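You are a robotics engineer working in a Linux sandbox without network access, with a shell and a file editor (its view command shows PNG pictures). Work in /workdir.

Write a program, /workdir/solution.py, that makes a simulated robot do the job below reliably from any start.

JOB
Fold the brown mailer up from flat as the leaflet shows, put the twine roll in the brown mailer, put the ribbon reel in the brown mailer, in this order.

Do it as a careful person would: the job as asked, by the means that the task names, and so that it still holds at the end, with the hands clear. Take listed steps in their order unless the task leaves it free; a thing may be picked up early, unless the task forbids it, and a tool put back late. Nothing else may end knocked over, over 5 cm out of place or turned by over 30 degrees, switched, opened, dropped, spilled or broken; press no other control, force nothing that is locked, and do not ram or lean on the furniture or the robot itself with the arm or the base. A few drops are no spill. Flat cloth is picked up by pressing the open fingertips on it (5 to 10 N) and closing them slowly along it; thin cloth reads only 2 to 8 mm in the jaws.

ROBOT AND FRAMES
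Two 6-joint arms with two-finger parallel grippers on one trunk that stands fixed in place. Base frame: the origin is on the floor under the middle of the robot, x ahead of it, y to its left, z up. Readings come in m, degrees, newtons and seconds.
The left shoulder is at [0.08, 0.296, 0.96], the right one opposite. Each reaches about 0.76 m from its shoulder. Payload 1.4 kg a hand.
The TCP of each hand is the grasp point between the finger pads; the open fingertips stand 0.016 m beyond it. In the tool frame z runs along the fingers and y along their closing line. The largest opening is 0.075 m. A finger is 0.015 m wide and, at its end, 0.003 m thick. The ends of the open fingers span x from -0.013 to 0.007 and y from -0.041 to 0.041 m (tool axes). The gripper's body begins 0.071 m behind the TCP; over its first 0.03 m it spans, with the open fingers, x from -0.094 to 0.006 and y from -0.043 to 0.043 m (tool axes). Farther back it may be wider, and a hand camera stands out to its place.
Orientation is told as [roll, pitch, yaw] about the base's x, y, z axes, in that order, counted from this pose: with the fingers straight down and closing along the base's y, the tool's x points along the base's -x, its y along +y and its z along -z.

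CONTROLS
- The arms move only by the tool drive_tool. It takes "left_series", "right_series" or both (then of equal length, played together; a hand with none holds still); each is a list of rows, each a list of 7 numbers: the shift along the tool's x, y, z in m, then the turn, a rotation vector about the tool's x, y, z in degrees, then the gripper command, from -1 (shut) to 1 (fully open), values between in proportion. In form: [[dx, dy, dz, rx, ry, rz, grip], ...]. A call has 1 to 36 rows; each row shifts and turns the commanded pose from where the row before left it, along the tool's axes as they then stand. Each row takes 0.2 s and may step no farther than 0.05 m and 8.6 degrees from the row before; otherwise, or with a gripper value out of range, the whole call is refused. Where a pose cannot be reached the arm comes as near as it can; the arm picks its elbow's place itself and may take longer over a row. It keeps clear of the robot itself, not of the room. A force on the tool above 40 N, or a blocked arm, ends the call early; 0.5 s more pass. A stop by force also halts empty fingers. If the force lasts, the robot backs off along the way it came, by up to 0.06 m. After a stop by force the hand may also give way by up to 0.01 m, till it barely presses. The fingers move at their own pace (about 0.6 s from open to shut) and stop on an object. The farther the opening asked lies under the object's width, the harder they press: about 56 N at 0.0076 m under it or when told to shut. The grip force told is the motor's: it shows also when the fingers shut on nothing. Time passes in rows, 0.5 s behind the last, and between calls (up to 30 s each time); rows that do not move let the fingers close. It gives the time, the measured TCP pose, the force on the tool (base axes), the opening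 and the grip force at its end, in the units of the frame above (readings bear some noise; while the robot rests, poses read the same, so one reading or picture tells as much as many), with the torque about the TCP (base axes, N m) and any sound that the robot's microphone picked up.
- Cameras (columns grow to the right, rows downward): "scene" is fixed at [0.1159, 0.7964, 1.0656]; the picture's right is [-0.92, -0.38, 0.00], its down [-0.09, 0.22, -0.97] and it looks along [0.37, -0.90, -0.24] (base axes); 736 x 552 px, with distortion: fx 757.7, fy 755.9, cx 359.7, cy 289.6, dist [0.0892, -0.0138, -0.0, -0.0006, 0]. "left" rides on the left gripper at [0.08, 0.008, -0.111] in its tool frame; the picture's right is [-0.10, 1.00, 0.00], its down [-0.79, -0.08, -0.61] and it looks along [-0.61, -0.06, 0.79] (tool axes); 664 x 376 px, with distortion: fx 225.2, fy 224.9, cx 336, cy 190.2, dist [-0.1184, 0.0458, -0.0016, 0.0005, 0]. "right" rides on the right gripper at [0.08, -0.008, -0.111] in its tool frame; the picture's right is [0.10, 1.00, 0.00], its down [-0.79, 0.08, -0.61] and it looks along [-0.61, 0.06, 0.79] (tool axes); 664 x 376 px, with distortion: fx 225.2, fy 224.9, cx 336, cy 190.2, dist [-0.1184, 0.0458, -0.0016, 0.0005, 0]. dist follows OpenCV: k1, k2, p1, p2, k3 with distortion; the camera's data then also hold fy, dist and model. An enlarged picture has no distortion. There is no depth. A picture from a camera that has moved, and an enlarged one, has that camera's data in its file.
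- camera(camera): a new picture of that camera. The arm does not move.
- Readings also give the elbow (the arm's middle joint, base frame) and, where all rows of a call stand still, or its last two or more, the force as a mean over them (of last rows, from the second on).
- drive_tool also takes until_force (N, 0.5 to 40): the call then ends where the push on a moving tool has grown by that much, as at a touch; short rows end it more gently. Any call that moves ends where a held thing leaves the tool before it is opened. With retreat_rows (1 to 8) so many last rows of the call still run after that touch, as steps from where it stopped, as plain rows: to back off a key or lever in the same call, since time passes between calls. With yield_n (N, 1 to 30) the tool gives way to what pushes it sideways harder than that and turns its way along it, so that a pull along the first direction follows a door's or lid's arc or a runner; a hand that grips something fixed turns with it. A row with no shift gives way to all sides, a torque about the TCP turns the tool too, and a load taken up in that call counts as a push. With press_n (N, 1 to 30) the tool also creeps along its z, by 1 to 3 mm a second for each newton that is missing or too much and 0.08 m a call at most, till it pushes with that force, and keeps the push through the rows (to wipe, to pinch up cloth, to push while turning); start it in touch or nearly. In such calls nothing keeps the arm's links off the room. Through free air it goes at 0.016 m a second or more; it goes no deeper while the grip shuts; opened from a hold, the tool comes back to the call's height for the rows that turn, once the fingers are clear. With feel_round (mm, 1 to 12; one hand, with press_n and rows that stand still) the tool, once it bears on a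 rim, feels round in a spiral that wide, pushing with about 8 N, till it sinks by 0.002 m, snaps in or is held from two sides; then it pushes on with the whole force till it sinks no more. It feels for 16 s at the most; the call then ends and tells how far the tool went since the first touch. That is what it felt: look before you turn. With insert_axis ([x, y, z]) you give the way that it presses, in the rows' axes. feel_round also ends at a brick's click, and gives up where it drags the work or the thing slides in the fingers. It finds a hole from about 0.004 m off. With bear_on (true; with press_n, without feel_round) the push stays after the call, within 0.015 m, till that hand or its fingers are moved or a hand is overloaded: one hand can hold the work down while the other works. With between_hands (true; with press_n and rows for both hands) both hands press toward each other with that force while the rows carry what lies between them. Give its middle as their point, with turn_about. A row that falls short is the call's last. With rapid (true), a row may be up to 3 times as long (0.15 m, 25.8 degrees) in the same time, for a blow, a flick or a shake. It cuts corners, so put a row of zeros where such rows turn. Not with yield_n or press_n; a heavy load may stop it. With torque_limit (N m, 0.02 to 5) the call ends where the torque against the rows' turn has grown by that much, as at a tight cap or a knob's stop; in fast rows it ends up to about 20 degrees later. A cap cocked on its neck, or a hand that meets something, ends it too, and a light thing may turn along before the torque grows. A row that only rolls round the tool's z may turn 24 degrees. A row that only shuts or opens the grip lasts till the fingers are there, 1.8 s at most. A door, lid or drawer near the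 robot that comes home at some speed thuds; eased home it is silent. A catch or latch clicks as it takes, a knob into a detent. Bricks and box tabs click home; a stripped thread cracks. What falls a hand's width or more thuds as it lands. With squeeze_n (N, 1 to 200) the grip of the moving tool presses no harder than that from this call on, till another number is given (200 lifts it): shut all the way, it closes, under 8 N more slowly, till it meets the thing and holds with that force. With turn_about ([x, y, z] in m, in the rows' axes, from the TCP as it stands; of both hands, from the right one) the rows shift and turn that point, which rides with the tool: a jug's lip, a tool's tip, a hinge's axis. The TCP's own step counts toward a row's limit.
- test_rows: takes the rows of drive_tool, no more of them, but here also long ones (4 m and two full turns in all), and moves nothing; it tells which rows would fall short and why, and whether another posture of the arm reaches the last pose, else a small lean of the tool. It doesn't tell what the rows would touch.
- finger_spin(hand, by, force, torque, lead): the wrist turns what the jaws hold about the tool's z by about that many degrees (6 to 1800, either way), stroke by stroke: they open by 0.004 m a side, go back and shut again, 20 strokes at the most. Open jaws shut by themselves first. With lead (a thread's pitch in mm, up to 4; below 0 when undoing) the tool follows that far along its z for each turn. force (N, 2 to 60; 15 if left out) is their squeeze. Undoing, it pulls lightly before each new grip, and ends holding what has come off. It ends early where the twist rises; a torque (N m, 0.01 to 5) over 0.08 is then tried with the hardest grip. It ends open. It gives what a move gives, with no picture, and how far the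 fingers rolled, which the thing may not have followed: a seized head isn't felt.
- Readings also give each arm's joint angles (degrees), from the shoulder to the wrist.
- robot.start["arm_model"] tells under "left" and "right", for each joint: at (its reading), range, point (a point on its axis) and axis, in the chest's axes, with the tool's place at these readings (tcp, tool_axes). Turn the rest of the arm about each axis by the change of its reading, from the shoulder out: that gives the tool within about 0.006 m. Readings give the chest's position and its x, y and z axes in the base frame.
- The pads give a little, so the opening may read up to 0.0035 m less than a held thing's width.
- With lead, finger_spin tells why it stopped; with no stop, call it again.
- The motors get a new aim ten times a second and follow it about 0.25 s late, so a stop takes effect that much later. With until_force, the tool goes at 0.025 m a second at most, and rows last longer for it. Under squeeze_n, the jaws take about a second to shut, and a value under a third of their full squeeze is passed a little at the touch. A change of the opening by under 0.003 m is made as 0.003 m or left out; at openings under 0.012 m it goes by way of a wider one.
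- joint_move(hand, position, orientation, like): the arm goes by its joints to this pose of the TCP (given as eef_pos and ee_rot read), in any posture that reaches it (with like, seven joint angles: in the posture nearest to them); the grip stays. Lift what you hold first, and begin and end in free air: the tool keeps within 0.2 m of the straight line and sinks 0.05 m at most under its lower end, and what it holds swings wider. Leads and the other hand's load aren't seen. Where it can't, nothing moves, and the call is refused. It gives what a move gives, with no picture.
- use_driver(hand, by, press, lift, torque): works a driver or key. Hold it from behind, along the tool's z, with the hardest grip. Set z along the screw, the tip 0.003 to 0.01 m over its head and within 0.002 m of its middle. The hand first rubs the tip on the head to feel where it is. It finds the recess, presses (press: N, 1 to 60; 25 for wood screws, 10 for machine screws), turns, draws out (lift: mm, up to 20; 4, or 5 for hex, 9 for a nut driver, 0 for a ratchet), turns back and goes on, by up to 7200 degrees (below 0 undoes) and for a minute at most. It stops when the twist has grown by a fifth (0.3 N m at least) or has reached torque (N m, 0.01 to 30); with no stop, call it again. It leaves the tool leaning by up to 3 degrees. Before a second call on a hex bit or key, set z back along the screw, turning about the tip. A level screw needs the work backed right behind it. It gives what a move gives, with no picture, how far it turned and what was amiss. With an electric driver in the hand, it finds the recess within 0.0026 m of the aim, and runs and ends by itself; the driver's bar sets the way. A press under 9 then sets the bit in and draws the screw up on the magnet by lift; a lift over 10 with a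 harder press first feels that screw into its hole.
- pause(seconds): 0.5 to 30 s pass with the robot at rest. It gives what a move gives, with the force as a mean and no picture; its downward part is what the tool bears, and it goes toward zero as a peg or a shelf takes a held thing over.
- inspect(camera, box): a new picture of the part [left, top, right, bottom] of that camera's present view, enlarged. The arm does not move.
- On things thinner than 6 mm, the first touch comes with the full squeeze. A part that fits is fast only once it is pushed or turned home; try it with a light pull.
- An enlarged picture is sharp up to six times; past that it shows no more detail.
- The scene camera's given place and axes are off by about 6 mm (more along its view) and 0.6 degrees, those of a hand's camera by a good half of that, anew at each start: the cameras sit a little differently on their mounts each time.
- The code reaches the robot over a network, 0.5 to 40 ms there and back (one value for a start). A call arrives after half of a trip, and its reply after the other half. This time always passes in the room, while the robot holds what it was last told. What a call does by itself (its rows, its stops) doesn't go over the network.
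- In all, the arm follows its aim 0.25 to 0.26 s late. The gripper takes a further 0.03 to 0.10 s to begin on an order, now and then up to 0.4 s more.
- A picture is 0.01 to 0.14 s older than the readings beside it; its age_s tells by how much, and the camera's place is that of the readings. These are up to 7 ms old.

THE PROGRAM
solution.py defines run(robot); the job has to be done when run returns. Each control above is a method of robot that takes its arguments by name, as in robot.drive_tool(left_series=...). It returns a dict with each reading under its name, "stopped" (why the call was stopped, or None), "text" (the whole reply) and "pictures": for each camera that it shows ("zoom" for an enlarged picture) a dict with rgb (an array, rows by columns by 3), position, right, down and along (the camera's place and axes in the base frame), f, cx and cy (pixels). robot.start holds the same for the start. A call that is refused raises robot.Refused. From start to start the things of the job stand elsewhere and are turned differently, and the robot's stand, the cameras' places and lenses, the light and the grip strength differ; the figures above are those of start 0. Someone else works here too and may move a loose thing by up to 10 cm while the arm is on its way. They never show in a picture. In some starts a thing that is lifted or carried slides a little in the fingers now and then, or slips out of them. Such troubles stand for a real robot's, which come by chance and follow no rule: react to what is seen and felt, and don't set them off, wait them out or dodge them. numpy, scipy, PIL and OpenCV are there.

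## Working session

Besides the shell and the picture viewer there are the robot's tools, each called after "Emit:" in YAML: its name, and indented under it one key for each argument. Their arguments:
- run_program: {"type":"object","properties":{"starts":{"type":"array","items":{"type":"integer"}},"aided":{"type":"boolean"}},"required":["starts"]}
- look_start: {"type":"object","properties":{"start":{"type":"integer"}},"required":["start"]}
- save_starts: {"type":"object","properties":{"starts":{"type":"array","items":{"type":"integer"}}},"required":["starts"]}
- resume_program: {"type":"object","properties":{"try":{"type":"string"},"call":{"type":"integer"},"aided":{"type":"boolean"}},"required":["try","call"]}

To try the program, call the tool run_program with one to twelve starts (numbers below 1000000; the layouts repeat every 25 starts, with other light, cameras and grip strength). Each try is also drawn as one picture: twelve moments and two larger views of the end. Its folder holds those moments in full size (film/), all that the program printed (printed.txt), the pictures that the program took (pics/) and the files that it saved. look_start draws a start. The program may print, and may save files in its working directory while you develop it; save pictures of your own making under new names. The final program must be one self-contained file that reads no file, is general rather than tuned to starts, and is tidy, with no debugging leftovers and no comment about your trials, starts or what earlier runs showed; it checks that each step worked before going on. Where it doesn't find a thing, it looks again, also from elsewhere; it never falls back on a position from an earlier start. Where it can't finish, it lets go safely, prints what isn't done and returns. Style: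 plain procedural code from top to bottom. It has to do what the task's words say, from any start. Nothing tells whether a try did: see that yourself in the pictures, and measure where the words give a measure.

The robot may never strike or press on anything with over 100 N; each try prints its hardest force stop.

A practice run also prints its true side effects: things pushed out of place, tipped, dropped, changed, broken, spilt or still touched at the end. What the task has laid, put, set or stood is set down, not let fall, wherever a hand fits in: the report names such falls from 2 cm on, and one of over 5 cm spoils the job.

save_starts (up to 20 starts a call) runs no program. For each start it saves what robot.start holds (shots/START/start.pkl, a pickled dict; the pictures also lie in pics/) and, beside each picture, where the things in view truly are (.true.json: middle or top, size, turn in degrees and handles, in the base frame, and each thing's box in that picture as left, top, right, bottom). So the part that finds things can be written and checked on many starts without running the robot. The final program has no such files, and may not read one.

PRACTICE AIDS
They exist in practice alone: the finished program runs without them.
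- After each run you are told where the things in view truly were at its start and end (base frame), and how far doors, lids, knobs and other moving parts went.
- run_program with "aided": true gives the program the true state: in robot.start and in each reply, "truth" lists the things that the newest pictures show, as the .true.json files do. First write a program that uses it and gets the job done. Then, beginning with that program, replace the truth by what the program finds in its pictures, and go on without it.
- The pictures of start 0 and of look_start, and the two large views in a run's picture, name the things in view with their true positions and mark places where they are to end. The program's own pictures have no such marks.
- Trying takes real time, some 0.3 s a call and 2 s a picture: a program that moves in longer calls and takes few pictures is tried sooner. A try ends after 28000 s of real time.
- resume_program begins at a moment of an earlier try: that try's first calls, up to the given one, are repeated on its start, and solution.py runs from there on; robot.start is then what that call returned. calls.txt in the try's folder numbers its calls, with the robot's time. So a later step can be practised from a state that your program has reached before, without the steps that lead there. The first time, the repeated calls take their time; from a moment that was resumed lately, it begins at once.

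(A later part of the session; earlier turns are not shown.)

Emit:
run_program:
  starts: [9,19]
  aided: true

```text
start 9: the program ran to its end; ended at 403 s after 259 calls; force stops 0; side effects: none; picture: runs/060_start9/film.png
truly, at the start (base frame, m): brown mailer middle [0.409, 0.026, 0.741], turned -8.0 degrees; twine roll middle [0.496, 0.342, 0.759], turned -33.0 degrees; brown mailer inside top [0.409, 0.03, 0.743], turned -8.0 degrees; ribbon reel middle [0.649, -0.199, 0.75], turned -120.0 degrees; brown mailer left back ear middle [0.313, 0.117, 0.741], turned to 0.0 degrees (shut 90.0, open 0.0); brown mailer left lid wing middle [0.335, 0.193, 0.741], turned to 0.0 degrees (shut 90.0, open 0.0); brown mailer left outer wall middle [0.295, 0.042, 0.741], turned to -0.0 degrees (shut 90.0, open 0.0); brown mailer left wall top middle [0.265, 0.047, 0.741], turned to -0.0 degrees (shut 90.0, open 0.0); brown mailer left inner wall middle [0.237, 0.051, 0.741], turned to -0.0 degrees (shut 90.0, open 0.0); brown mailer back wall middle [0.42, 0.104, 0.741], turned to -0.0 degrees (shut 90.0, open 0.0); brown mailer lid middle [0.43, 0.179, 0.741], turned to -0.0 degrees (shut 90.0, open 0.0); brown mailer left front ear middle [0.292, -0.034, 0.741], turned to -0.0 degrees (shut 90.0, open 0.0); brown mailer tuck flap middle [0.441, 0.251, 0.741], turned to -0.0 degrees (shut 90.0, open 0.0); brown mailer front wall middle [0.398, -0.051, 0.741], turned to 0.0 degrees (shut 90.0, open 0.0); brown mailer right lid wing middle [0.526, 0.167, 0.741], turned to 0.0 degrees (shut 90.0, open 0.0); brown mailer right back ear middle [0.526, 0.087, 0.741], turned to 0.0 degrees (shut 90.0, open 0.0)
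truly, at the end (base frame, m): brown mailer middle [0.409, 0.023, 0.742], turned -3.0 degrees; twine roll middle [0.586, 0.349, 0.759], turned -33.0 degrees; brown mailer inside top [0.409, 0.027, 0.743], turned -3.0 degrees; ribbon reel middle [0.649, -0.199, 0.75], turned -120.0 degrees; brown mailer tuck flap middle [0.42, 0.25, 0.742], turned to -0.0 degrees (shut 90.0, open 0.0); brown mailer left lid wing middle [0.32, 0.182, 0.742], turned to 0.2 degrees (shut 90.0, open 0.0); brown mailer lid middle [0.416, 0.177, 0.742], turned to -0.0 degrees (shut 90.0, open 0.0); brown mailer left back ear middle [0.306, 0.104, 0.742], turned to 0.2 degrees (shut 90.0, open 0.0); brown mailer right lid wing middle [0.512, 0.173, 0.742], turned to 0.2 degrees (shut 90.0, open 0.0); brown mailer back wall middle [0.413, 0.101, 0.742], turned to 0.0 degrees (shut 90.0, open 0.0); brown mailer left front ear middle [0.3, -0.03, 0.766], turned to -14.1 degrees (shut 90.0, open 0.0); brown mailer front wall middle [0.407, -0.03, 0.768], turned to 87.8 degrees (shut 90.0, open 0.0); wooden tray middle [0.465, 0.595, 0.754], turned -90.0 degrees; brown mailer right back ear middle [0.52, 0.094, 0.742], turned to 0.3 degrees (shut 90.0, open 0.0); brown mailer left outer wall middle [0.294, 0.028, 0.742], turned to 0.2 degrees (shut 90.0, open 0.0); brown mailer left wall top middle [0.264, 0.029, 0.742], turned to -0.1 degrees (shut 90.0, open 0.0)
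truly, parts that move: brown mailer left back ear turns from 90 (shut) to 0 (open) degrees: 0 at the start, 0 to 0.3 on the way, 0.2 at the end; brown mailer left lid wing turns from 90 (shut) to 0 (open) degrees: 0 at the start, 0 to 0.2 on the way, 0.2 at the end; brown mailer left outer wall turns from 90 (shut) to 0 (open) degrees: -0 at the start, -0 to 1.1 on the way, 0.2 at the end; brown mailer left wall top turns from 90 (shut) to 0 (open) degrees: -0 at the start, -0.1 to -0 on the way, -0.1 at the end; brown mailer left inner wall turns from 90 (shut) to 0 (open) degrees: -0 at the start, -0.1 to -0 on the way, -0.1 at the end; brown mailer back wall turns from 90 (shut) to 0 (open) degrees: -0 at the start, -0.1 to 0.1 on the way, 0 at the end; brown mailer lid turns from 90 (shut) to 0 (open) degrees: -0 at the start, -0 to 0.1 on the way, -0 at the end; brown mailer left front ear turns from 90 (shut) to 0 (open) degrees: -0 at the start, -28.8 to -0 on the way, -14.1 at the end
Stopped, because test. Not done: fold the mailer, put the twine roll in the mailer, put the ribbon reel in the mailer.

start 19: the program ran to its end; ended at 361 s after 238 calls; force stops 0; side effects: none; picture: runs/060_start19/film.png
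truly, at the start (base frame, m): brown mailer middle [0.387, 0.114, 0.741], turned 49.0 degrees; twine roll middle [0.401, 0.378, 0.759], turned 59.0 degrees; brown mailer inside top [0.384, 0.116, 0.743], turned 49.0 degrees; ribbon reel middle [0.398, -0.122, 0.75], turned -21.0 degrees; brown mailer tuck flap middle [0.216, 0.263, 0.741], turned to -0.0 degrees (shut 90.0, open 0.0); brown mailer right lid wing middle [0.333, 0.288, 0.741], turned to 0.0 degrees (shut 90.0, open 0.0); wooden tray middle [0.465, 0.595, 0.754], turned -90.0 degrees; brown mailer lid middle [0.271, 0.215, 0.741], turned to -0.0 degrees (shut 90.0, open 0.0); brown mailer right back ear middle [0.4, 0.245, 0.741], turned to 0.0 degrees (shut 90.0, open 0.0); brown mailer back wall middle [0.328, 0.165, 0.741], turned to -0.0 degrees (shut 90.0, open 0.0); brown mailer left inner wall middle [0.273, -0.017, 0.741], turned to -0.0 degrees (shut 90.0, open 0.0); brown mailer left lid wing middle [0.207, 0.143, 0.741], turned to 0.0 degrees (shut 90.0, open 0.0); brown mailer left front ear middle [0.374, -0.017, 0.741], turned to -0.0 degrees (shut 90.0, open 0.0)
truly, at the end (base frame, m): brown mailer middle [0.411, 0.019, 0.742], turned 5.0 degrees; twine roll middle [0.591, 0.382, 0.759], turned 58.0 degrees; brown mailer inside top [0.411, 0.023, 0.743], turned 5.0 degrees; ribbon reel middle [0.597, -0.186, 0.75], turned -22.0 degrees; brown mailer tuck flap middle [0.389, 0.245, 0.742], turned to 0.0 degrees (shut 90.0, open 0.0); brown mailer left lid wing middle [0.301, 0.164, 0.742], turned to 0.1 degrees (shut 90.0, open 0.0); brown mailer lid middle [0.396, 0.173, 0.742], turned to -0.0 degrees (shut 90.0, open 0.0); brown mailer right lid wing middle [0.492, 0.183, 0.742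], turned to 0.2 degrees (shut 90.0, open 0.0); brown mailer back wall middle [0.404, 0.097, 0.742], turned to 0.0 degrees (shut 90.0, open 0.0); brown mailer left back ear middle [0.297, 0.085, 0.742], turned to 0.4 degrees (shut 90.0, open 0.0); brown mailer left front ear middle [0.312, -0.051, 0.767], turned to -22.1 degrees (shut 90.0, open 0.0); brown mailer front wall middle [0.416, -0.032, 0.768], turned to 89.7 degrees (shut 90.0, open 0.0); brown mailer right back ear middle [0.51, 0.106, 0.742], turned to 0.3 degrees (shut 90.0, open 0.0); wooden tray middle [0.465, 0.595, 0.754], turned -90.0 degrees; brown mailer left outer wall middle [0.297, 0.008, 0.742], turned to 0.1 degrees (shut 90.0, open 0.0); brown mailer left wall top middle [0.267, 0.005, 0.742], turned to -0.0 degrees (shut 90.0, open 0.0)
truly, parts that move: brown mailer tuck flap turns from 90 (shut) to 0 (open) degrees: -0 at the start, -0 to -0 on the way, 0 at the end; brown mailer right lid wing turns from 90 (shut) to 0 (open) degrees: 0 at the start, 0 to 0.2 on the way, 0.2 at the end; brown mailer lid turns from 90 (shut) to 0 (open) degrees: -0 at the start, -0 to 0.1 on the way, -0 at the end; brown mailer right back ear turns from 90 (shut) to 0 (open) degrees: 0 at the start, 0 to 0.3 on the way, 0.3 at the end; brown mailer back wall turns from 90 (shut) to 0 (open) degrees: -0 at the start, -0.1 to -0 on the way, 0 at the end; brown mailer left inner wall turns from 90 (shut) to 0 (open) degrees: -0 at the start, -0 to -0 on the way, -0 at the end; brown mailer left lid wing turns from 90 (shut) to 0 (open) degrees: 0 at the start, 0 to 0.1 on the way, 0.1 at the end; brown mailer left front ear turns from 90 (shut) to 0 (open) degrees: -0 at the start, -44.3 to 0.2 on the way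, -22.1 at the end
Stopped, because test. Not done: fold the mailer, put the twine roll in the mailer, put the ribbon reel in the mailer.
```

```bash
cd /workdir; for s in 9 19; do echo == $s; sed -n '/MARK station/,$p' runs/060_start$s/log.txt | grep -v SEE | tail -14 | cut -c1-150; done
```

```text
== 9
  top 61.9 49.1 | F43 | M[3,3,0] y1 t0  r:[-53,8,-3] f[-2,-4,22]
cracked 61.9 | F20 | M[4,7,0] y-0 t0 
hold |  | M[2,2,-1] y-0 t0  l:[-27,72,0] f[1,1,19]
  under |  |   r:[-26,-45,8] f[-3,-3,1]
  over F134.9 lfe-1.1 rfe-1.0 |  |   r:[-27,24,22] f[-1,-5,7]
  force 12 F=136.3 F136.3 lfe-3.6 rfe-3.6 |  |   r:[-28,24,20] f[-1,-5,10]
  force 17 F=139.2 F139.2 lfe-9.2 rfe-9.2 |  |   r:[-28,25,19] f[1,-5,13]
  force 22 F=141.1 F141.1 lfe-13.4 rfe-13.4 |  |   r:[-29,25,17] f[0,-5,16]
  force 27 F=144.2 F144.2 lfe-21.3 rfe-21.3 |  |   r:[-30,26,15] f[2,-4,18]
  waited F=147.0 F147.0 lfe-28.8 rfe-28.8 |  | M[2,3,-1] y-0 t0  r:[-30,27,14] f[2,-4,18]
raised F=87.8 F87.8 lfe-14.1 rfe-14.1 |  |   r:[-25,-70,58] f[0,1,-2]
later F=87.8  |  |   r:[-25,-70,57] f[1,0,0]
unpin |  | M[2,2,0] y-0 t0 
Stopped, because test. Not done: fold the mailer, put the twine roll in the mailer, put the ribbon reel in the mailer.
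== 19
  top 62.4 48.8 | F41 |   r:[-56,9,-3] f[-6,-9,19]
cracked 62.4 | F17 | M[2,4,0] y0 t0 
hold |  |   l:[-28,71,0] f[-1,0,19]
  under |  |   r:[-27,-44,7] f[3,-2,-1]
  over F134.4 |  |   r:[-28,26,22] f[-6,-5,6]
  force 12 F=135.5 F135.5 lfe-2.2 rfe-2.2 |  |   r:[-28,25,20] f[-2,-4,9]
  force 17 F=138.3 F138.3 lfe-7.4 rfe-7.4 |  |   r:[-28,26,18] f[0,-5,11]
  force 22 F=141.5 F141.5 lfe-14.3 rfe-14.3 |  |   r:[-29,27,16] f[-1,-5,15]
  force 27 F=144.8 F144.8 lfe-22.6 rfe-22.6 |  |   r:[-29,28,14] f[-1,-5,19]
  waited F=150.8 F150.8 lfe-44.3 rfe-44.3 |  | M[1,2,-1] y-1 t0  r:[-29,30,12] f[1,-5,17]
raised F=89.7 F89.7 lfe-22.2 rfe-22.2 |  |   r:[-29,-71,54] f[-1,1,-2]
later F=89.7  |  |   r:[-28,-71,55] f[1,1,-1]
unpin |  |  
Stopped, because test. Not done: fold the mailer, put the twine roll in the mailer, put the ribbon reel in the mailer.
```

```bash
cd /workdir && ls && wc -l src/*.py
```

```text
dev
mk.sh
pics
runs
shots
solution.py
src
src_052
src_054
src_055
src_056
src_057
start0
tmp
  272 src/a_core.py
  313 src/b_vis.py
  103 src/c_cal.py
  174 src/c_find.py
  387 src/d_fold.py
  298 src/d_side.py
  269 src/e_job.py
  103 src/x_dbg.py
 1919 total
```

```bash
cd /workdir && cat src/a_core.py
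```

```text
import cv2
import numpy as np
from scipy.optimize import least_squares
from scipy.spatial.transform import Rotation

TABLE = 0.74
HANDS = ('left', 'right')
SIDE = {'left': -1, 'right': 1}
OTHER = {'left': 'right', 'right': 'left'}
DOWN = np.diag([-1., 1., -1.])
JOINTS = [0, 1, 3, 4, 5, 6]
STIFFNESS = np.array([80., 80., 80., 10., 10., 10.])
S = {}


class Stuck(Exception):
    """A step did not work, however often it was tried."""


# ---------------------------------------------------------------- geometry

def A(*v):
    return np.array(v, float)


def rot(x=0., y=0., z=0.):
    return cv2.Rodrigues(np.radians(A(x, y, z)))[0]


def rotvec(R):
    return np.degrees(Rotation.from_matrix(R).as_rotvec())


def wrap(a):
    return (a + 180) % 360 - 180


def sin(a):
    return np.sin(np.radians(a))


def cos(a):
    return np.cos(np.radians(a))


def unit(v):
    return v / (np.linalg.norm(v, axis=-1, keepdims=True) + 1e-12)


def flat_pose(x, y, yaw):
    return rot(z=yaw), A(x, y, TABLE)


def yaw_of(X):
    return np.degrees(np.arctan2(X[0][1, 0], X[0][0, 0]))


def stance(az=0., tilt=0., lean=0., flip=False):
    """Tool axes: closing along the y of a frame turned by az, fingers tilted toward that y,
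    wrist leaning to the camera's side, which is that frame's -x (+x if flipped)."""
    return rot(z=az) @ rot(x=tilt) @ rot(z=180 * flip) @ rot(y=-lean) @ DOWN


# ---------------------------------------------------------------- arms

def setup(robot):
    start = robot.start
    S.clear()
    S.update(robot=robot, last=start, arm={}, cmd={}, grip={}, offset={}, mount={}, cast={}, unsure=set(HANDS),
             folds={}, at={}, pins={}, clicks=0)
    C, c = np.array(start['chest axes']).T, np.array(start['chest position'])
    for h in HANDS:
        m = start['arm_model'][h]
        S['arm'][h] = dict(at=np.array(m['at'])[JOINTS], range=np.array(m['range'])[JOINTS],
                           point=np.array(m['point'])[JOINTS] @ C.T + c,
                           axis=unit(np.array(m['axis'])[JOINTS] @ C.T), p=C @ m['tcp'] + c,
                           R=Rotation.from_matrix(C @ np.array(m['tool_axes']).T).as_matrix())
        S['cmd'][h] = reading(h)
        S['grip'][h] = min(width(h), 75.)
        S['offset'][h], S['mount'][h] = np.zeros(6), np.zeros(6)
    S['mount']['scene'] = np.zeros(6)


def reading(h):
    turn = Rotation.from_euler('xyz', S['last'][h + '_ee_rot'], degrees=True).as_matrix()
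    return np.array(S['last'][h + '_eef_pos']), turn @ DOWN


def joints(h):
    return np.array(S['last'][h + '_joint angles'])[JOINTS]


def width(h):
    return S['last'][h + '_width'] * 1000


def forward(h, q):
    """TCP place and axes, and each joint's point and axis."""
    m = S['arm'][h]
    R, t, points, axes = np.eye(3), np.zeros(3), [], []
    for a, p, d in zip(m['axis'], m['point'], np.radians(q - m['at'])):
        points.append(R @ p + t)
        axes.append(R @ a)
        Q = cv2.Rodrigues(a * d)[0]
        t, R = t + R @ (p - Q @ p), R @ Q
    return R @ m['p'] + t, R @ m['R'], np.array(points), np.array(axes)


def inverse(h, p, R):
    """Joint angles for a pose, and the degrees left to the nearest limit."""
    m, s = S['arm'][h], SIDE[h]
    d = p - m['point'][0]
    q = A(s * np.degrees(np.arctan2(d[1], d[0])), 40, 90, 50, 90, 0)
    D = forward(h, q)[1].T @ R
    q[5] = s * np.degrees(np.arctan2(D[1, 0] - D[0, 1], D[0, 0] + D[1, 1]))
    for _ in range(40):
        P, Q, points, axes = forward(h, q)
        e = np.r_[p - P, 0.2 * cv2.Rodrigues(R @ Q.T)[0].ravel()]
        if np.linalg.norm(e) < 1e-4:
            break
        J = np.vstack([np.cross(axes, P - points).T, 0.2 * axes.T])
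        step = np.degrees(J.T @ np.linalg.solve(J @ J.T + 1e-4 * np.eye(6), e))
        q += step * min(1, 25 / np.abs(step).max())
    q = wrap(q)
    off_trunk = min((p + R @ A(0.1, 0, -0.12))[0] - 0.14, points[4, 0] - 0.16)
    spare = min(np.minimum(q - m['range'][:, 0], m['range'][:, 1] - q).min(), q[2] - 30, 500 * off_trunk)
    return q, spare if np.linalg.norm(e) < 1e-3 else -99


def shifted(h, q, pose, dq):
    """The pose, reached at joint angles q, after they have changed by dq."""
    (p0, R0), (p1, R1) = forward(h, q)[:2], forward(h, q + dq)[:2]
    return pose[0] + p1 - p0, R1 @ R0.T @ pose[1]


def true_pose(h):
    return shifted(h, joints(h), reading(h), S['offset'][h])


def command(h, p, R, push=None, at=None):
    """What to order so that the TCP truly stands at (p, R) while pushing with a force at a point."""
    q = inverse(h, p, R)[0]
    dq = -S['offset'][h]
    if push is not None:
        points, axes = forward(h, q)[2:]
        dq = dq + np.degrees(np.cross(axes, at - points) @ push / STIFFNESS)
    return shifted(h, q, (p, R), dq)


def rows_for(h, way, step, turn):
    (p, R), rows = S['cmd'][h], []
    for q, Q, opening in way:
        spin = rotvec(R.T @ Q)
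        n = int(max(1, np.ceil(np.linalg.norm(q - p) / step - 1e-6), np.ceil(np.linalg.norm(spin) / turn)))
        for grip in np.linspace(S['grip'][h], S['grip'][h] if opening is None else opening, n + 1)[1:]:
            rows.append([float(x) for x in (*(R.T @ (q - p) / n), *(spin / n), grip / 37.5 - 1)])
            R = R @ rot(*(spin / n))
        p, R, S['grip'][h] = q, Q, grip
    S['cmd'][h] = p, R
    return rows


def drive(ways, step=0.03, turn=8, still=0, **options):
    """Run the hands through their waypoints (place, axes, opening in mm). False if cut short."""
    series = {h: rows_for(h, way, step, turn) for h, way in ways.items()}
    n = max(len(rows) for rows in series.values()) + still
    for h, rows in series.items():
        rows += [[0, 0, 0, 0, 0, 0, float(S['grip'][h] / 37.5 - 1)]] * (n - len(rows))
    for i in range(0, n, 36):
        reply = S['robot'].drive_tool(**{h + '_series': rows[i:i + 36] for h, rows in series.items()}, **options)
        S['last'] = reply
        S['clicks'] += any('heard' in line and 'click' in line for line in reply['text'].split('\n'))
        if reply['stopped'] or 'short by' in reply['text']:
            print('CUT', str(reply['stopped'])[:70], [l[55:170] for l in reply['text'].split('\n') if 'short' in l])  # DEV
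            if 'blocked' in str(reply['stopped']): open('blocked.txt', 'a').write(f"{[(h, S['cmd'][h][0], len(series.get(h, ''))) for h in HANDS]}\n{reply['text']}\n\n")  # DEV
            if S.get('loud'): print(reply['text'])  # DEV
            for h in HANDS if reply['stopped'] else series:
                S['cmd'][h] = reading(h)
                S['unsure'].add(h)
            for h in [h for h in S['pins'] if reply['stopped'] and h not in series]:
                pin(h, *S['pins'].pop(h))
            return False
    return True


def partway(start, end, share):
    (p0, R0), (p1, R1, opening) = start[:2], end
    return p0 + share * (p1 - p0), R0 @ rot(*share * rotvec(R0.T @ R1)), opening


def bear_down(h, goal):
    """Go to a waypoint far beyond what the hand touches. In one call the robot would take itself for blocked."""
    return (go(h, partway(S['cmd'][h], goal, 1 / 3), step=0.015) and go(h, partway(S['cmd'][h], goal, 1 / 2), step=0.015)
            and go(h, goal, step=0.015, still=1))


def pin(h, pressed, touching, *way_off):
    """Bear down on the mailer until unpin. A stop lets go of it; then the hand bears down anew."""
    for share in (1, 0.8, 0.6):
        if bear_down(h, partway(touching, pressed, share)):
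            break
        go(h, touching, step=0.012)
    S['pins'][h] = pressed, touching, *way_off


def unpin(h):
    way = S['pins'].pop(h)
    go(h, *way[1:-1], step=0.012, still=1)
    go(h, way[-1], step=0.02)
    rep('unpin')  # DEV
    retire(h)


def go(h, *way, **options):
    return drive({h: way}, **options)


def set_grip(h, opening, **options):
    return go(h, (*S['cmd'][h], opening), **options)


def jump(h, p, R):
    """A move by the joints, which also makes the commanded pose known again."""
    angles = Rotation.from_matrix(R @ DOWN).as_euler('xyz', degrees=True)
    try:
        S['last'] = S['robot'].joint_move(hand=h, position=[float(x) for x in p],
                                          orientation=[float(x) for x in angles])
    except S['robot'].Refused as e:
        print('REFUSED', e)  # DEV
        return False
    if S['last']['stopped']: print('JUMP CUT', S['last']['stopped'])  # DEV
    S['cmd'][h] = np.array(p), R
    S['unsure'].discard(h)
    return True


def swing(h, p, R, opening=None):
    """Waypoints through free air on which the joints turn evenly."""
    p0, R0 = S['cmd'][h]
    q0, q1 = inverse(h, p0, R0)[0], inverse(h, p, R)[0]
    n = int(max(np.abs(q1 - q0).max() / 6, np.linalg.norm(p - p0) / 0.035)) + 1
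    way = [(p0 + (p - p0) * k / n, forward(h, q0 + (q1 - q0) * k / n)[1], opening) for k in range(1, n)]
    return way + [(p, R, opening)]


def home(h):
    return A(0.33, -0.33 * SIDE[h], 0.97), DOWN


def approach(h, waypoint, height=0.88):
    """Through free air to a waypoint, keeping the TCP above a height until right over it."""
    p, R, opening = waypoint
    p0, R0 = S['cmd'][h]
    over = A(*p[:2], max(height, p[2]))
    if np.linalg.norm((p - p0)[:2]) > 0.03 or np.linalg.norm(rotvec(R0.T @ R)) > 20 or h in S['unsure']:
        if p0[2] < height - 0.002:
            go(h, (A(*p0[:2], height), R0, None), step=0.045)
        go(h, *swing(h, over, R, opening), step=0.04)
        if h in S['unsure']:
            jump(h, over, R)
    return go(h, waypoint, step=0.04)


def retire(h):
    p, R = S['cmd'][h]
    if np.linalg.norm(p - home(h)[0]) < 0.001 and h not in S['unsure']:
        return
    if p[2] < 0.85:
        go(h, (A(p[0], p[1], 0.86), R, None), step=0.045)
    go(h, *swing(h, *home(h), 0), step=0.045)
    if h in S['unsure']:
        jump(h, *home(h))
```

```bash
cd /workdir && cat src/d_fold.py
```

```text
# ---------------------------------------------------------------- hands on the mailer

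FLAPS = {'front': (0, -51.5, 0, 52.5), 'back': (0, 51.5, 180, 53), 'tuck': (0, 204.5, 180, 45.2),
         'right inner': (148.2, 0, 90, 51), 'left inner': (-148.2, 0, -90, 51),
         'right outer': (88.2, 0, 90, 53), 'left outer': (-88.2, 0, -90, 53), 'floor': (0, 0, 90, 0)}
TIP = (-4, 0, 16)


def frame(flap, X=None):
    """Axes on the table under a flap's crease: x along the crease, y away from the flap.
    The floor's stand under its middle, with x toward the lid."""
    R, t = X or S['X']
    u, v, turn, _ = FLAPS[flap]
    return R @ rot(z=turn), t + R @ A(u, v, 0) / 1000


def tool_pose(F, place, R, tip=TIP):
    R = F[0] @ R
    return F[1] + (F[0] @ A(*place) - R @ A(*tip)) / 1000, R


def aim(h, F, place, R, tip=TIP, opening=None, push=None):
    """The waypoint that brings a point of the hand to a place in the frame F (both in mm)."""
    p, R = tool_pose(F, place, R, tip)
    if not S.get('quiet') and inverse(h, p, R)[1] < 0: print('  !! reach', h, np.round(inverse(h, p, R)[0]), np.round(p, 2))  # DEV
    force = None if push is None else F[0] @ A(*push)
    return (*command(h, p, R, force, p + R @ A(*tip) / 1000), opening)


def tip_place(h, F, tip=TIP):
    p, R = true_pose(h)
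    return F[0].T @ ((p - F[1]) * 1000 + R @ A(*tip))


def toe(lean):
    """The lowest point along the fingertip's width."""
    return np.interp(lean, (-6, 6), (-10, 1))


def margin(h, F, poses):
    return min(inverse(h, *tool_pose(F, place, R))[1] for place, R in poses)


def natural(h, F, places, tilt):
    """The tool's axes with this tilt in which these places are easiest to reach."""
    options = [(stance(0, tilt, lean, flip), lean) for lean in (0, 10, 20) for flip in (False, True)]
    return max(options, key=lambda o: min(margin(h, F, [(place, o[0]) for place in places]), 10) - o[1] / 10)[0]


def hover(h, flap, place, R, *guesses, height=0.86):
    """Look at the mailer from above a flap, and follow it if it has moved."""
    for _ in range(3):
        approach(h, aim(h, frame(flap), place, R, opening=75), height)
        if observe(h, *guesses) < 0.012:
            break


def hold(h, F, place, R, press=20):
    """Pin the mailer's floor with the closed fingertips."""
    x, y = place
    off = aim(h, F, A(x, y, 3) - R[:, 2] * 75 / -R[2, 2], R, opening=0)
    approach(h, off)
    go(h, aim(h, F, (x, y, 12), R), step=0.02, still=1)
    go(h, aim(h, F, (x, y, 3), R, push=(0, 0, -3)), step=0.004)
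    pin(h, aim(h, F, (x, y, 3), R, push=(0, 0, -press)), aim(h, F, (x, y, 3), R), aim(h, F, (x, y, 10), R), off)
    rep('hold', h, F)  # DEV


# ---------------------------------------------------------------- starting a crease, moving the mailer

def crack_point(h, flap, grasp, z, tilt, opening, press=0.):
    """The waypoint that sets the inner finger on the card behind a crease, the outer one being at the flap's edge."""
    along, lean, flip = grasp
    return aim(h, frame(flap), (along, 70.5 - FLAPS[flap][3], z), stance(0, tilt, lean, flip),
               (toe(lean), (1 - 2 * flip) * (opening / 2 + 1.5), 16), push=(0, 0, -press))


def crack(h, flap, grasp, press, squeeze):
    """One finger pins the card behind a crease while the other squeezes the flap's edge up."""
    def point(*args):
        return crack_point(h, flap, grasp, *args)

    go(h, point(45, 3.5, 75), point(12, 3.5, 75), still=1)
    go(h, point(3, 3.5, 75, 3), step=0.004)
    bear_down(h, point(3, 3.5, 75, press))
    rep('  press', h, frame(flap), (toe(grasp[1]), (1 - 2 * grasp[2]) * 39, 16))  # DEV
    set_grip(h, 0, squeeze_n=squeeze, still=1)
    w = width(h)
    if w > 40:
        go(h, *[point(3, -t, w - 0.1 * t, press) for t in np.linspace(-3.5, 29, 8)[1:]], step=0.05)
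        rep(f'  top {w:.1f} {width(h):.1f}', h, frame(flap), (toe(grasp[1]), (1 - 2 * grasp[2]) * w / 2, 16))  # DEV
        go(h, point(3, -29, w - 3, 6)[:2] + (75,), still=1)
    go(h, point(40, -10, 75)[:2] + (75,), point(80, 0, 75))
    rep(f'cracked {w:.1f}')  # DEV


def grasps(*places):
    """Ways to stand over a flap: the place along its crease, the lean and which way round."""
    return [(along, lean, flip) for along in places for lean in (0, 12, 25) for flip in (0, 1)]


FRONT_GRASPS = grasps(-30, 30, -60, 60)


def choose_crack(h, flap, options):
    """The grasp with which the flap is easiest to crack."""
    def ease(grasp):
        poses = (100, 0, 75), (3, 3.5, 75, 20), (3, -29, 55, 20)
        spare = min(inverse(h, *crack_point(h, flap, grasp, *pose)[:2])[1] for pose in poses)
        return min(spare, 12) + spare / 20 - grasp[1] / 5 - abs(grasp[0]) / 60

    S['quiet'] = 1  # DEV
    print('ajar', flap, max(options, key=ease), round(max(map(ease, options))))  # DEV
    best = max(options, key=ease)
    S['quiet'] = 0  # DEV
    return best


def set_ajar(h, flap, grasp, wanted):
    """Crack a flap's crease until the flap stays up by this angle."""
    for attempt in range(6):
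        hover(h, flap, (grasp[0], -20, 85), stance(0, 0, *grasp[1:]))
        angle = adopt(flap)
        if angle > wanted - 2 * max(attempt - 2, 0):
            return
        if attempt < 5:
            crack(h, flap, grasp, *((20, 15) if attempt < 2 else (24, 18)))
            S['folds'][flap] = max(angle, 0) + 9
    raise Stuck(f'the {flap} flap does not come up')


def on_table(place):
    return np.eye(3), A(*place[:2], TABLE)


def route(X, goal, steps=8):
    """Poses from one place to another, drawn back where the blank would brush the leaflet."""
    gap, turn, way = distance_to(S['leaflet']), wrap(yaw_of(goal) - yaw_of(X)), []
    for share in np.linspace(0, 1, steps + 1)[1:]:
        x, y, _ = X[1] + share * (goal[1] - X[1])
        for back in np.arange(0, 0.05, 0.004):
            pose = flat_pose(x - back, y, yaw_of(X) + share * turn)
            if gap[cell(np.vstack(footprint(pose, S['folds'])))].min() > 0.015:
                break
        way.append(pose)
    return way


def at_station(goal):
    return np.linalg.norm(S['X'][1] - goal[1]) < 0.025 and abs(wrap(yaw_of(S['X']) - yaw_of(goal))) < 6


def under(X, spot):
    return on_table(X[1] + X[0] @ spot)


def plan_slide(way):
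    """How many steps of the way both hands can slide the blank, and each one's spot on it and its axes for that."""
    plans = []
    for line in range(-40, 41, 10):
        poses = [X for X in [S['X']] + way if abs(line + wrap(yaw_of(X) - yaw_of(S['X']))) < 42]
        choice = {}
        for h in HANDS:
            spot, options = A(0, 0.015, 0) - SIDE[h] * 0.095 * S['X'][0].T @ A(-sin(line), cos(line), 0), []
            for tilt, lean in ((0, 0), (5, 12), (10, 25), (20, 35), (28, 42)):
                R, count = stance(0, SIDE[h] * tilt, lean), 0
                while count < len(poses) and margin(h, under(poses[count], spot), [((0, 0, z), R) for z in (85, -40)]) > 6:
                    count += 1
                options.append((count - lean / 30, count, (spot, R)))
            choice[h] = max(options, key=lambda option: option[0])
        merits, counts, _ = zip(*choice.values())
        plans.append((min(merits) + sum(merits) / 100 - abs(line) / 100, min(counts) - 1, {h: choice[h][2] for h in HANDS}))
    return max(plans, key=lambda plan: plan[0])[1:]


def slide(goal, press=12):
    """Press the fingertips of both hands on the flat blank and slide it toward a pose."""
    steps, spots = plan_slide(route(S['X'], goal))
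    print('slide', steps, [(np.round(spot[:2] * 1000), np.round(R[:, 2], 2)) for spot, R in spots.values()])  # DEV
    if steps < 1:
        raise Stuck('the mailer is out of reach')

    def tips(X):
        return {h: under(X, spots[h][0])[1] for h in HANDS}

    def bear(stops, z, force=0., opening=0, **options):
        """Through stops, each with both tips' places and the places that they are drawn toward."""
        return drive({h: [aim(h, on_table(at[h]), (0, 0, z), spots[h][1], opening=opening,
                              push=force * (0.45 * unit(toward[h] - at[h]) - A(0, 0, 1))) for at, toward in stops]
                      for h in HANDS}, **options)

    for h in HANDS:
        approach(h, aim(h, under(S['X'], spots[h][0]), (0, 0, 85), spots[h][1], opening=75), 0.825)
    if observe('left' if S['X'][1][1] > 0 else 'right') > 0.02:
        return [retire(h) for h in HANDS]
    way = [tips(X) for X in [S['X']] + route(S['X'], goal, 24)]
    ahead = way[1:] + [{h: 2 * way[-1][h] - way[-2][h] for h in HANDS}]
    stops = list(zip(way, ahead))[:3 * steps + 1]
    bear([(way[0], way[0])], 12, step=0.02, still=1)
    bear([(way[0], way[0])], 3, 3, step=0.005)
    for force in (0.6 * press, press):
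        bear([(way[0], way[0])], 3, force, step=0.012, still=1)
    rep('  pressed', 'left', on_table(way[0]['left'])); rep('  ', 'right', on_table(way[0]['right']))  # DEV
    bear(stops[:1], 3, press, step=0.012)
    bear(stops[1:], 3, press, step=0.05, still=3)
    rep('  slid', 'left', on_table(stops[-1][0]['left'])); rep('  ', 'right', on_table(stops[-1][0]['right']))  # DEV
    now = {h: A(*tip_place(h, on_table((0, 0)))[:2] / 1000, TABLE) for h in HANDS}
    across, before = now['left'] - now['right'], way[0]['left'] - way[0]['right']
    R = rot(z=np.degrees(np.arctan2(across[1], across[0]) - np.arctan2(before[1], before[0]))) @ S['X'][0]
    S['X'] = R, (now['left'] + now['right']) / 2 - R @ A(0, 0.015, 0)
    bear([(now, now)], 3, press, step=0.012)
    bear([(now, now)], 10, step=0.012)
    bear([(now, now)], 85, opening=75)
    rep('  lifted')  # DEV
    observe('left' if S['X'][1][1] > 0 else 'right')


def slide_to(goal):
    for _ in range(8):
        if at_station(goal):
            return
        slide(goal)
    raise Stuck('the mailer could not be slid to where both hands reach it')


def pinch(h, along, lean, flip):
    """Close the fingers on the front wall as it stands, which brings it upright. Gives the tips' height on it."""
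    F, length, angle = frame('front'), FLAPS['front'][3], S['folds']['front']
    depth = min(26, length * sin(angle) - 1.5)
    z, edge = 1.5 + length * sin(angle) - depth, -length * cos(angle)
    face = edge + depth * cos(angle) / sin(angle)
    R, tip, gap = stance(0, 0, lean, flip), (toe(lean), 0, 16), min(abs(face - edge) + 30, 75)

    def point(y, z, opening, **more):
        return aim(h, F, (along, y, z), R, tip, opening, **more)

    middle, height = (edge + face) / 2, length + 1.5 - depth
    go(h, point(middle, 80, gap), point(middle, z + 10, gap), still=1)
    go(h, point(middle, z, gap, push=(0, 0, -2 * (z < 5))), step=0.005, still=1)
    rep('  around', h, F, tip)  # DEV
    for opening in np.arange(gap - 10, 11.9, -5):
        a = max(min(angle, 180 - angle), np.degrees(np.arctan2(depth + 3, opening)))
        y = middle if a <= angle or angle > 90 else opening / 2 - length * cos(a)
        step = point(y, 1.5 + length * sin(a) - depth, opening, push=(0, 0, -2 * (angle < 60)))
        go(h, step, step=0.008, squeeze_n=30)
    go(h, *[step[:2] + (0,)] * 2, point(0, height, 0, push=(0, 0, -1.5)), step=0.008, still=1)
    set_grip(h, 0, squeeze_n=200, still=1)
    rep(f'pinched {width(h):.1f}', h, F, tip)  # DEV
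    return height


def drag(h, grasp, way):
    """Pinch the front wall and draw the mailer through these poses."""
    along, lean, flip = grasp
    R, tip, before = stance(0, 0, lean, flip), (toe(lean), 0, 16), S['folds']['front']
    height = pinch(h, *grasp)
    if 1 < width(h) < 5:
        go(h, *[aim(h, frame('front', X), (along, 0, height), R, tip, push=(0, 0, -1.5)) for X in way],
           step=0.012, turn=4, still=2)
        S['X'] = min(way, key=lambda X: np.linalg.norm(tip_place(h, frame('front', X), tip)[:2] - (along, 0))
                     + np.linalg.norm(rotvec((X[0] @ R).T @ true_pose(h)[1])))
        S['folds']['front'] = max(before, 45)
        rep(f'dragged {width(h):.1f}', h, frame('front'))  # DEV
    F, rest = frame('front'), S['folds']['front']
    y = -(height + 52) / 2 * cos(rest)
    go(h, aim(h, F, (along, y, max(12, height * sin(rest))), R, tip, 50), step=0.012, still=1)
    go(h, aim(h, F, (along, y, 85), R, tip))
    rep('let go')  # DEV
    hover(h, 'front', (along, -20, 85), R)
    adopt('front')


def choose_grasp(hands, way):
    """The hand and its grasp on the front wall that take the mailer farthest along the way, and how far that is."""
    options = []
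    for h in hands:
        for grasp in FRONT_GRASPS:
            along, lean, flip = grasp
            R, spare = stance(0, 0, lean, flip), []
            for X in [S['X']] + way:
                spare.append(margin(h, frame('front', X), [((along, -25, 110), R), ((along, -25, 0), R)]))
                if spare[-1] < 4:
                    spare.pop()
                    break
            if spare:
                options.append((4 * len(spare) + min(*spare, 15) - lean / 5 - abs(along) / 15, h, grasp, len(spare) - 1))
    if not options:
        raise Stuck('the front wall is out of reach')
    return max(options)[1:]


def move_mailer(hands, goal):
    """Draw the mailer to a pose by its front wall, in as many grasps as it takes."""
    for _ in range(6):
        h, grasp, steps = choose_grasp(hands, route(S['X'], goal))
        print('grasp', h, grasp, steps)  # DEV
        retire(OTHER[h])
        planned = S['X']
        hover(h, 'front', (grasp[0], -20, 85), stance(0, 0, *grasp[1:]))
        if np.linalg.norm(S['X'][1] - planned[1]) < 0.02:
            drag(h, grasp, route(S['X'], goal)[:max(steps, 1)])
        if at_station(goal) and S['folds']['front'] > 30:
            return retire(h)
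    raise Stuck('the mailer could not be moved to where both hands reach it')


# ---------------------------------------------------------------- the front and back walls

def wall_point(h, F, along, R, angle, force=1., radius=40):
    """The waypoint of a fingertip that pushes a wall up from outside."""
    normal = A(0, sin(angle), cos(angle))
    place = A(along, -radius * cos(angle), 1.5 + radius * sin(angle)) - 3 * normal
    return aim(h, F, place, R, push=normal * force * (0.033 * angle + 0.8) * 40 / radius)


def overfold(h, flap, along, R, start):
    """Bend a wall well past upright, hold it there and let it come back slowly."""
    F = frame(flap)
    go(h, *[wall_point(h, F, along, R, a) for a in (*np.arange(start, 135, 15), 140)],
       wall_point(h, F, along, R, 142, 1.5), step=0.008)
    rep('  over', h, F)  # DEV
    wait(25)
    go(h, *[wall_point(h, F, along, R, a, max(0, (a - 90) / 60)) for a in range(135, 60, -10)], step=0.008)
    go(h, aim(h, F, (along, -70, 60), R))
    rep('raised', h, F)  # DEV


def slip_under(h, F, flap, along, edge, R):
    """Run the closed fingertips along the table, in under the raised edge of a flap."""
    z = np.clip(0.4 * FLAPS[flap][3] * sin(S['folds'][flap]), 4, 8)
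    approach(h, aim(h, F, (along, edge - 27, 40), R, opening=0))
    go(h, aim(h, F, (along, edge - 17, z + 8), R), still=1)
    go(h, aim(h, F, (along, edge - 14, z), R), step=0.004)
    go(h, aim(h, F, (along, edge + 10, z + 1), R), step=0.01)
    rep('  under', h, F)  # DEV


def raise_front(h):
    for _ in range(3):
        along = -26 * np.sign(frame('front')[0][0, 0])
        set_ajar(h, 'front', choose_crack(h, 'front', grasps(along, 2 * along)), 15)
        F, angle = frame('front'), S['folds']['front']
        retire(h)
        hold(OTHER[h], F, (along, 65), natural(OTHER[h], F, [(along, 65, 3), (along, 110, 120)], -35))
        R = natural(h, F, [(along, -80, 50), (along, 30, 25)], 48)
        slip_under(h, F, 'front', along, -52.5, R)
        overfold(h, 'front', along, R, max(angle, 25))
        unpin(OTHER[h])
        S['folds']['front'] = 80
        hover(h, 'front', (along, -90, 85), natural(h, F, [(along, -90, 120)], 0), {'front': angle})
        if adopt('front') > 66:
            return retire(h)
    raise Stuck('the front wall does not stay up')


def raise_back(h):
    """Slide a fingertip under the tuck flap, swing the lid up with the back wall, and bend that past upright.
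    The tip draws outward as it lifts: pushed toward the crease, the lid would bend instead of the wall."""
    for _ in range(3):
        before = dict(S['folds'])
        if before.get('back', 0) < 25:
            set_ajar(h, 'tuck', choose_crack(h, 'tuck', grasps(0, -20, 20)), 14)
        F = frame('back')
        hold(OTHER[h], F, (0, 54), natural(OTHER[h], F, [(0, 54, 3), (0, 100, 120)], -32))
        R = natural(h, F, [(0, -225, 40), (0, -200, 150), (0, 25, 170), (0, 35, 30)], 55)
        slip_under(h, F, 'tuck', 0, -198, R)
        go(h, aim(h, F, (0, -172, 20), R), aim(h, F, (0, -157, 30), R), step=0.01)
        rep('  low', h, F)  # DEV
        for angle, radius in ((22, 163), (36, 168), (52, 171), (68, 171), (84, 169), (98, 166), (92, 135), (88, 95),
                              (90, 50)):
            go(h, wall_point(h, F, 0, R, angle, 1, radius), step=0.015)
            rep(f'  swing {angle} {radius}', h, F)  # DEV
        overfold(h, 'back', 0, R, 100)
        go(h, aim(h, F, (0, -200, 90), R))
        retire(h)
        unpin(OTHER[h])
        S['folds'].update(back=76, lid=-8)
        hover(OTHER[h], 'front', (0, -60, 100), natural(OTHER[h], frame('front'), [(0, -60, 120)], 0),
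              {'back': 50}, {'back': before.get('back', 0), 'lid': 0}, {'back': 3, 'lid': 85})
        if adopt('back', 'lid', 'tuck') > 60:
            return
        retire(OTHER[h])
        if S['folds']['lid'] > 40:
            break
    raise Stuck('the back wall does not stay up')
```

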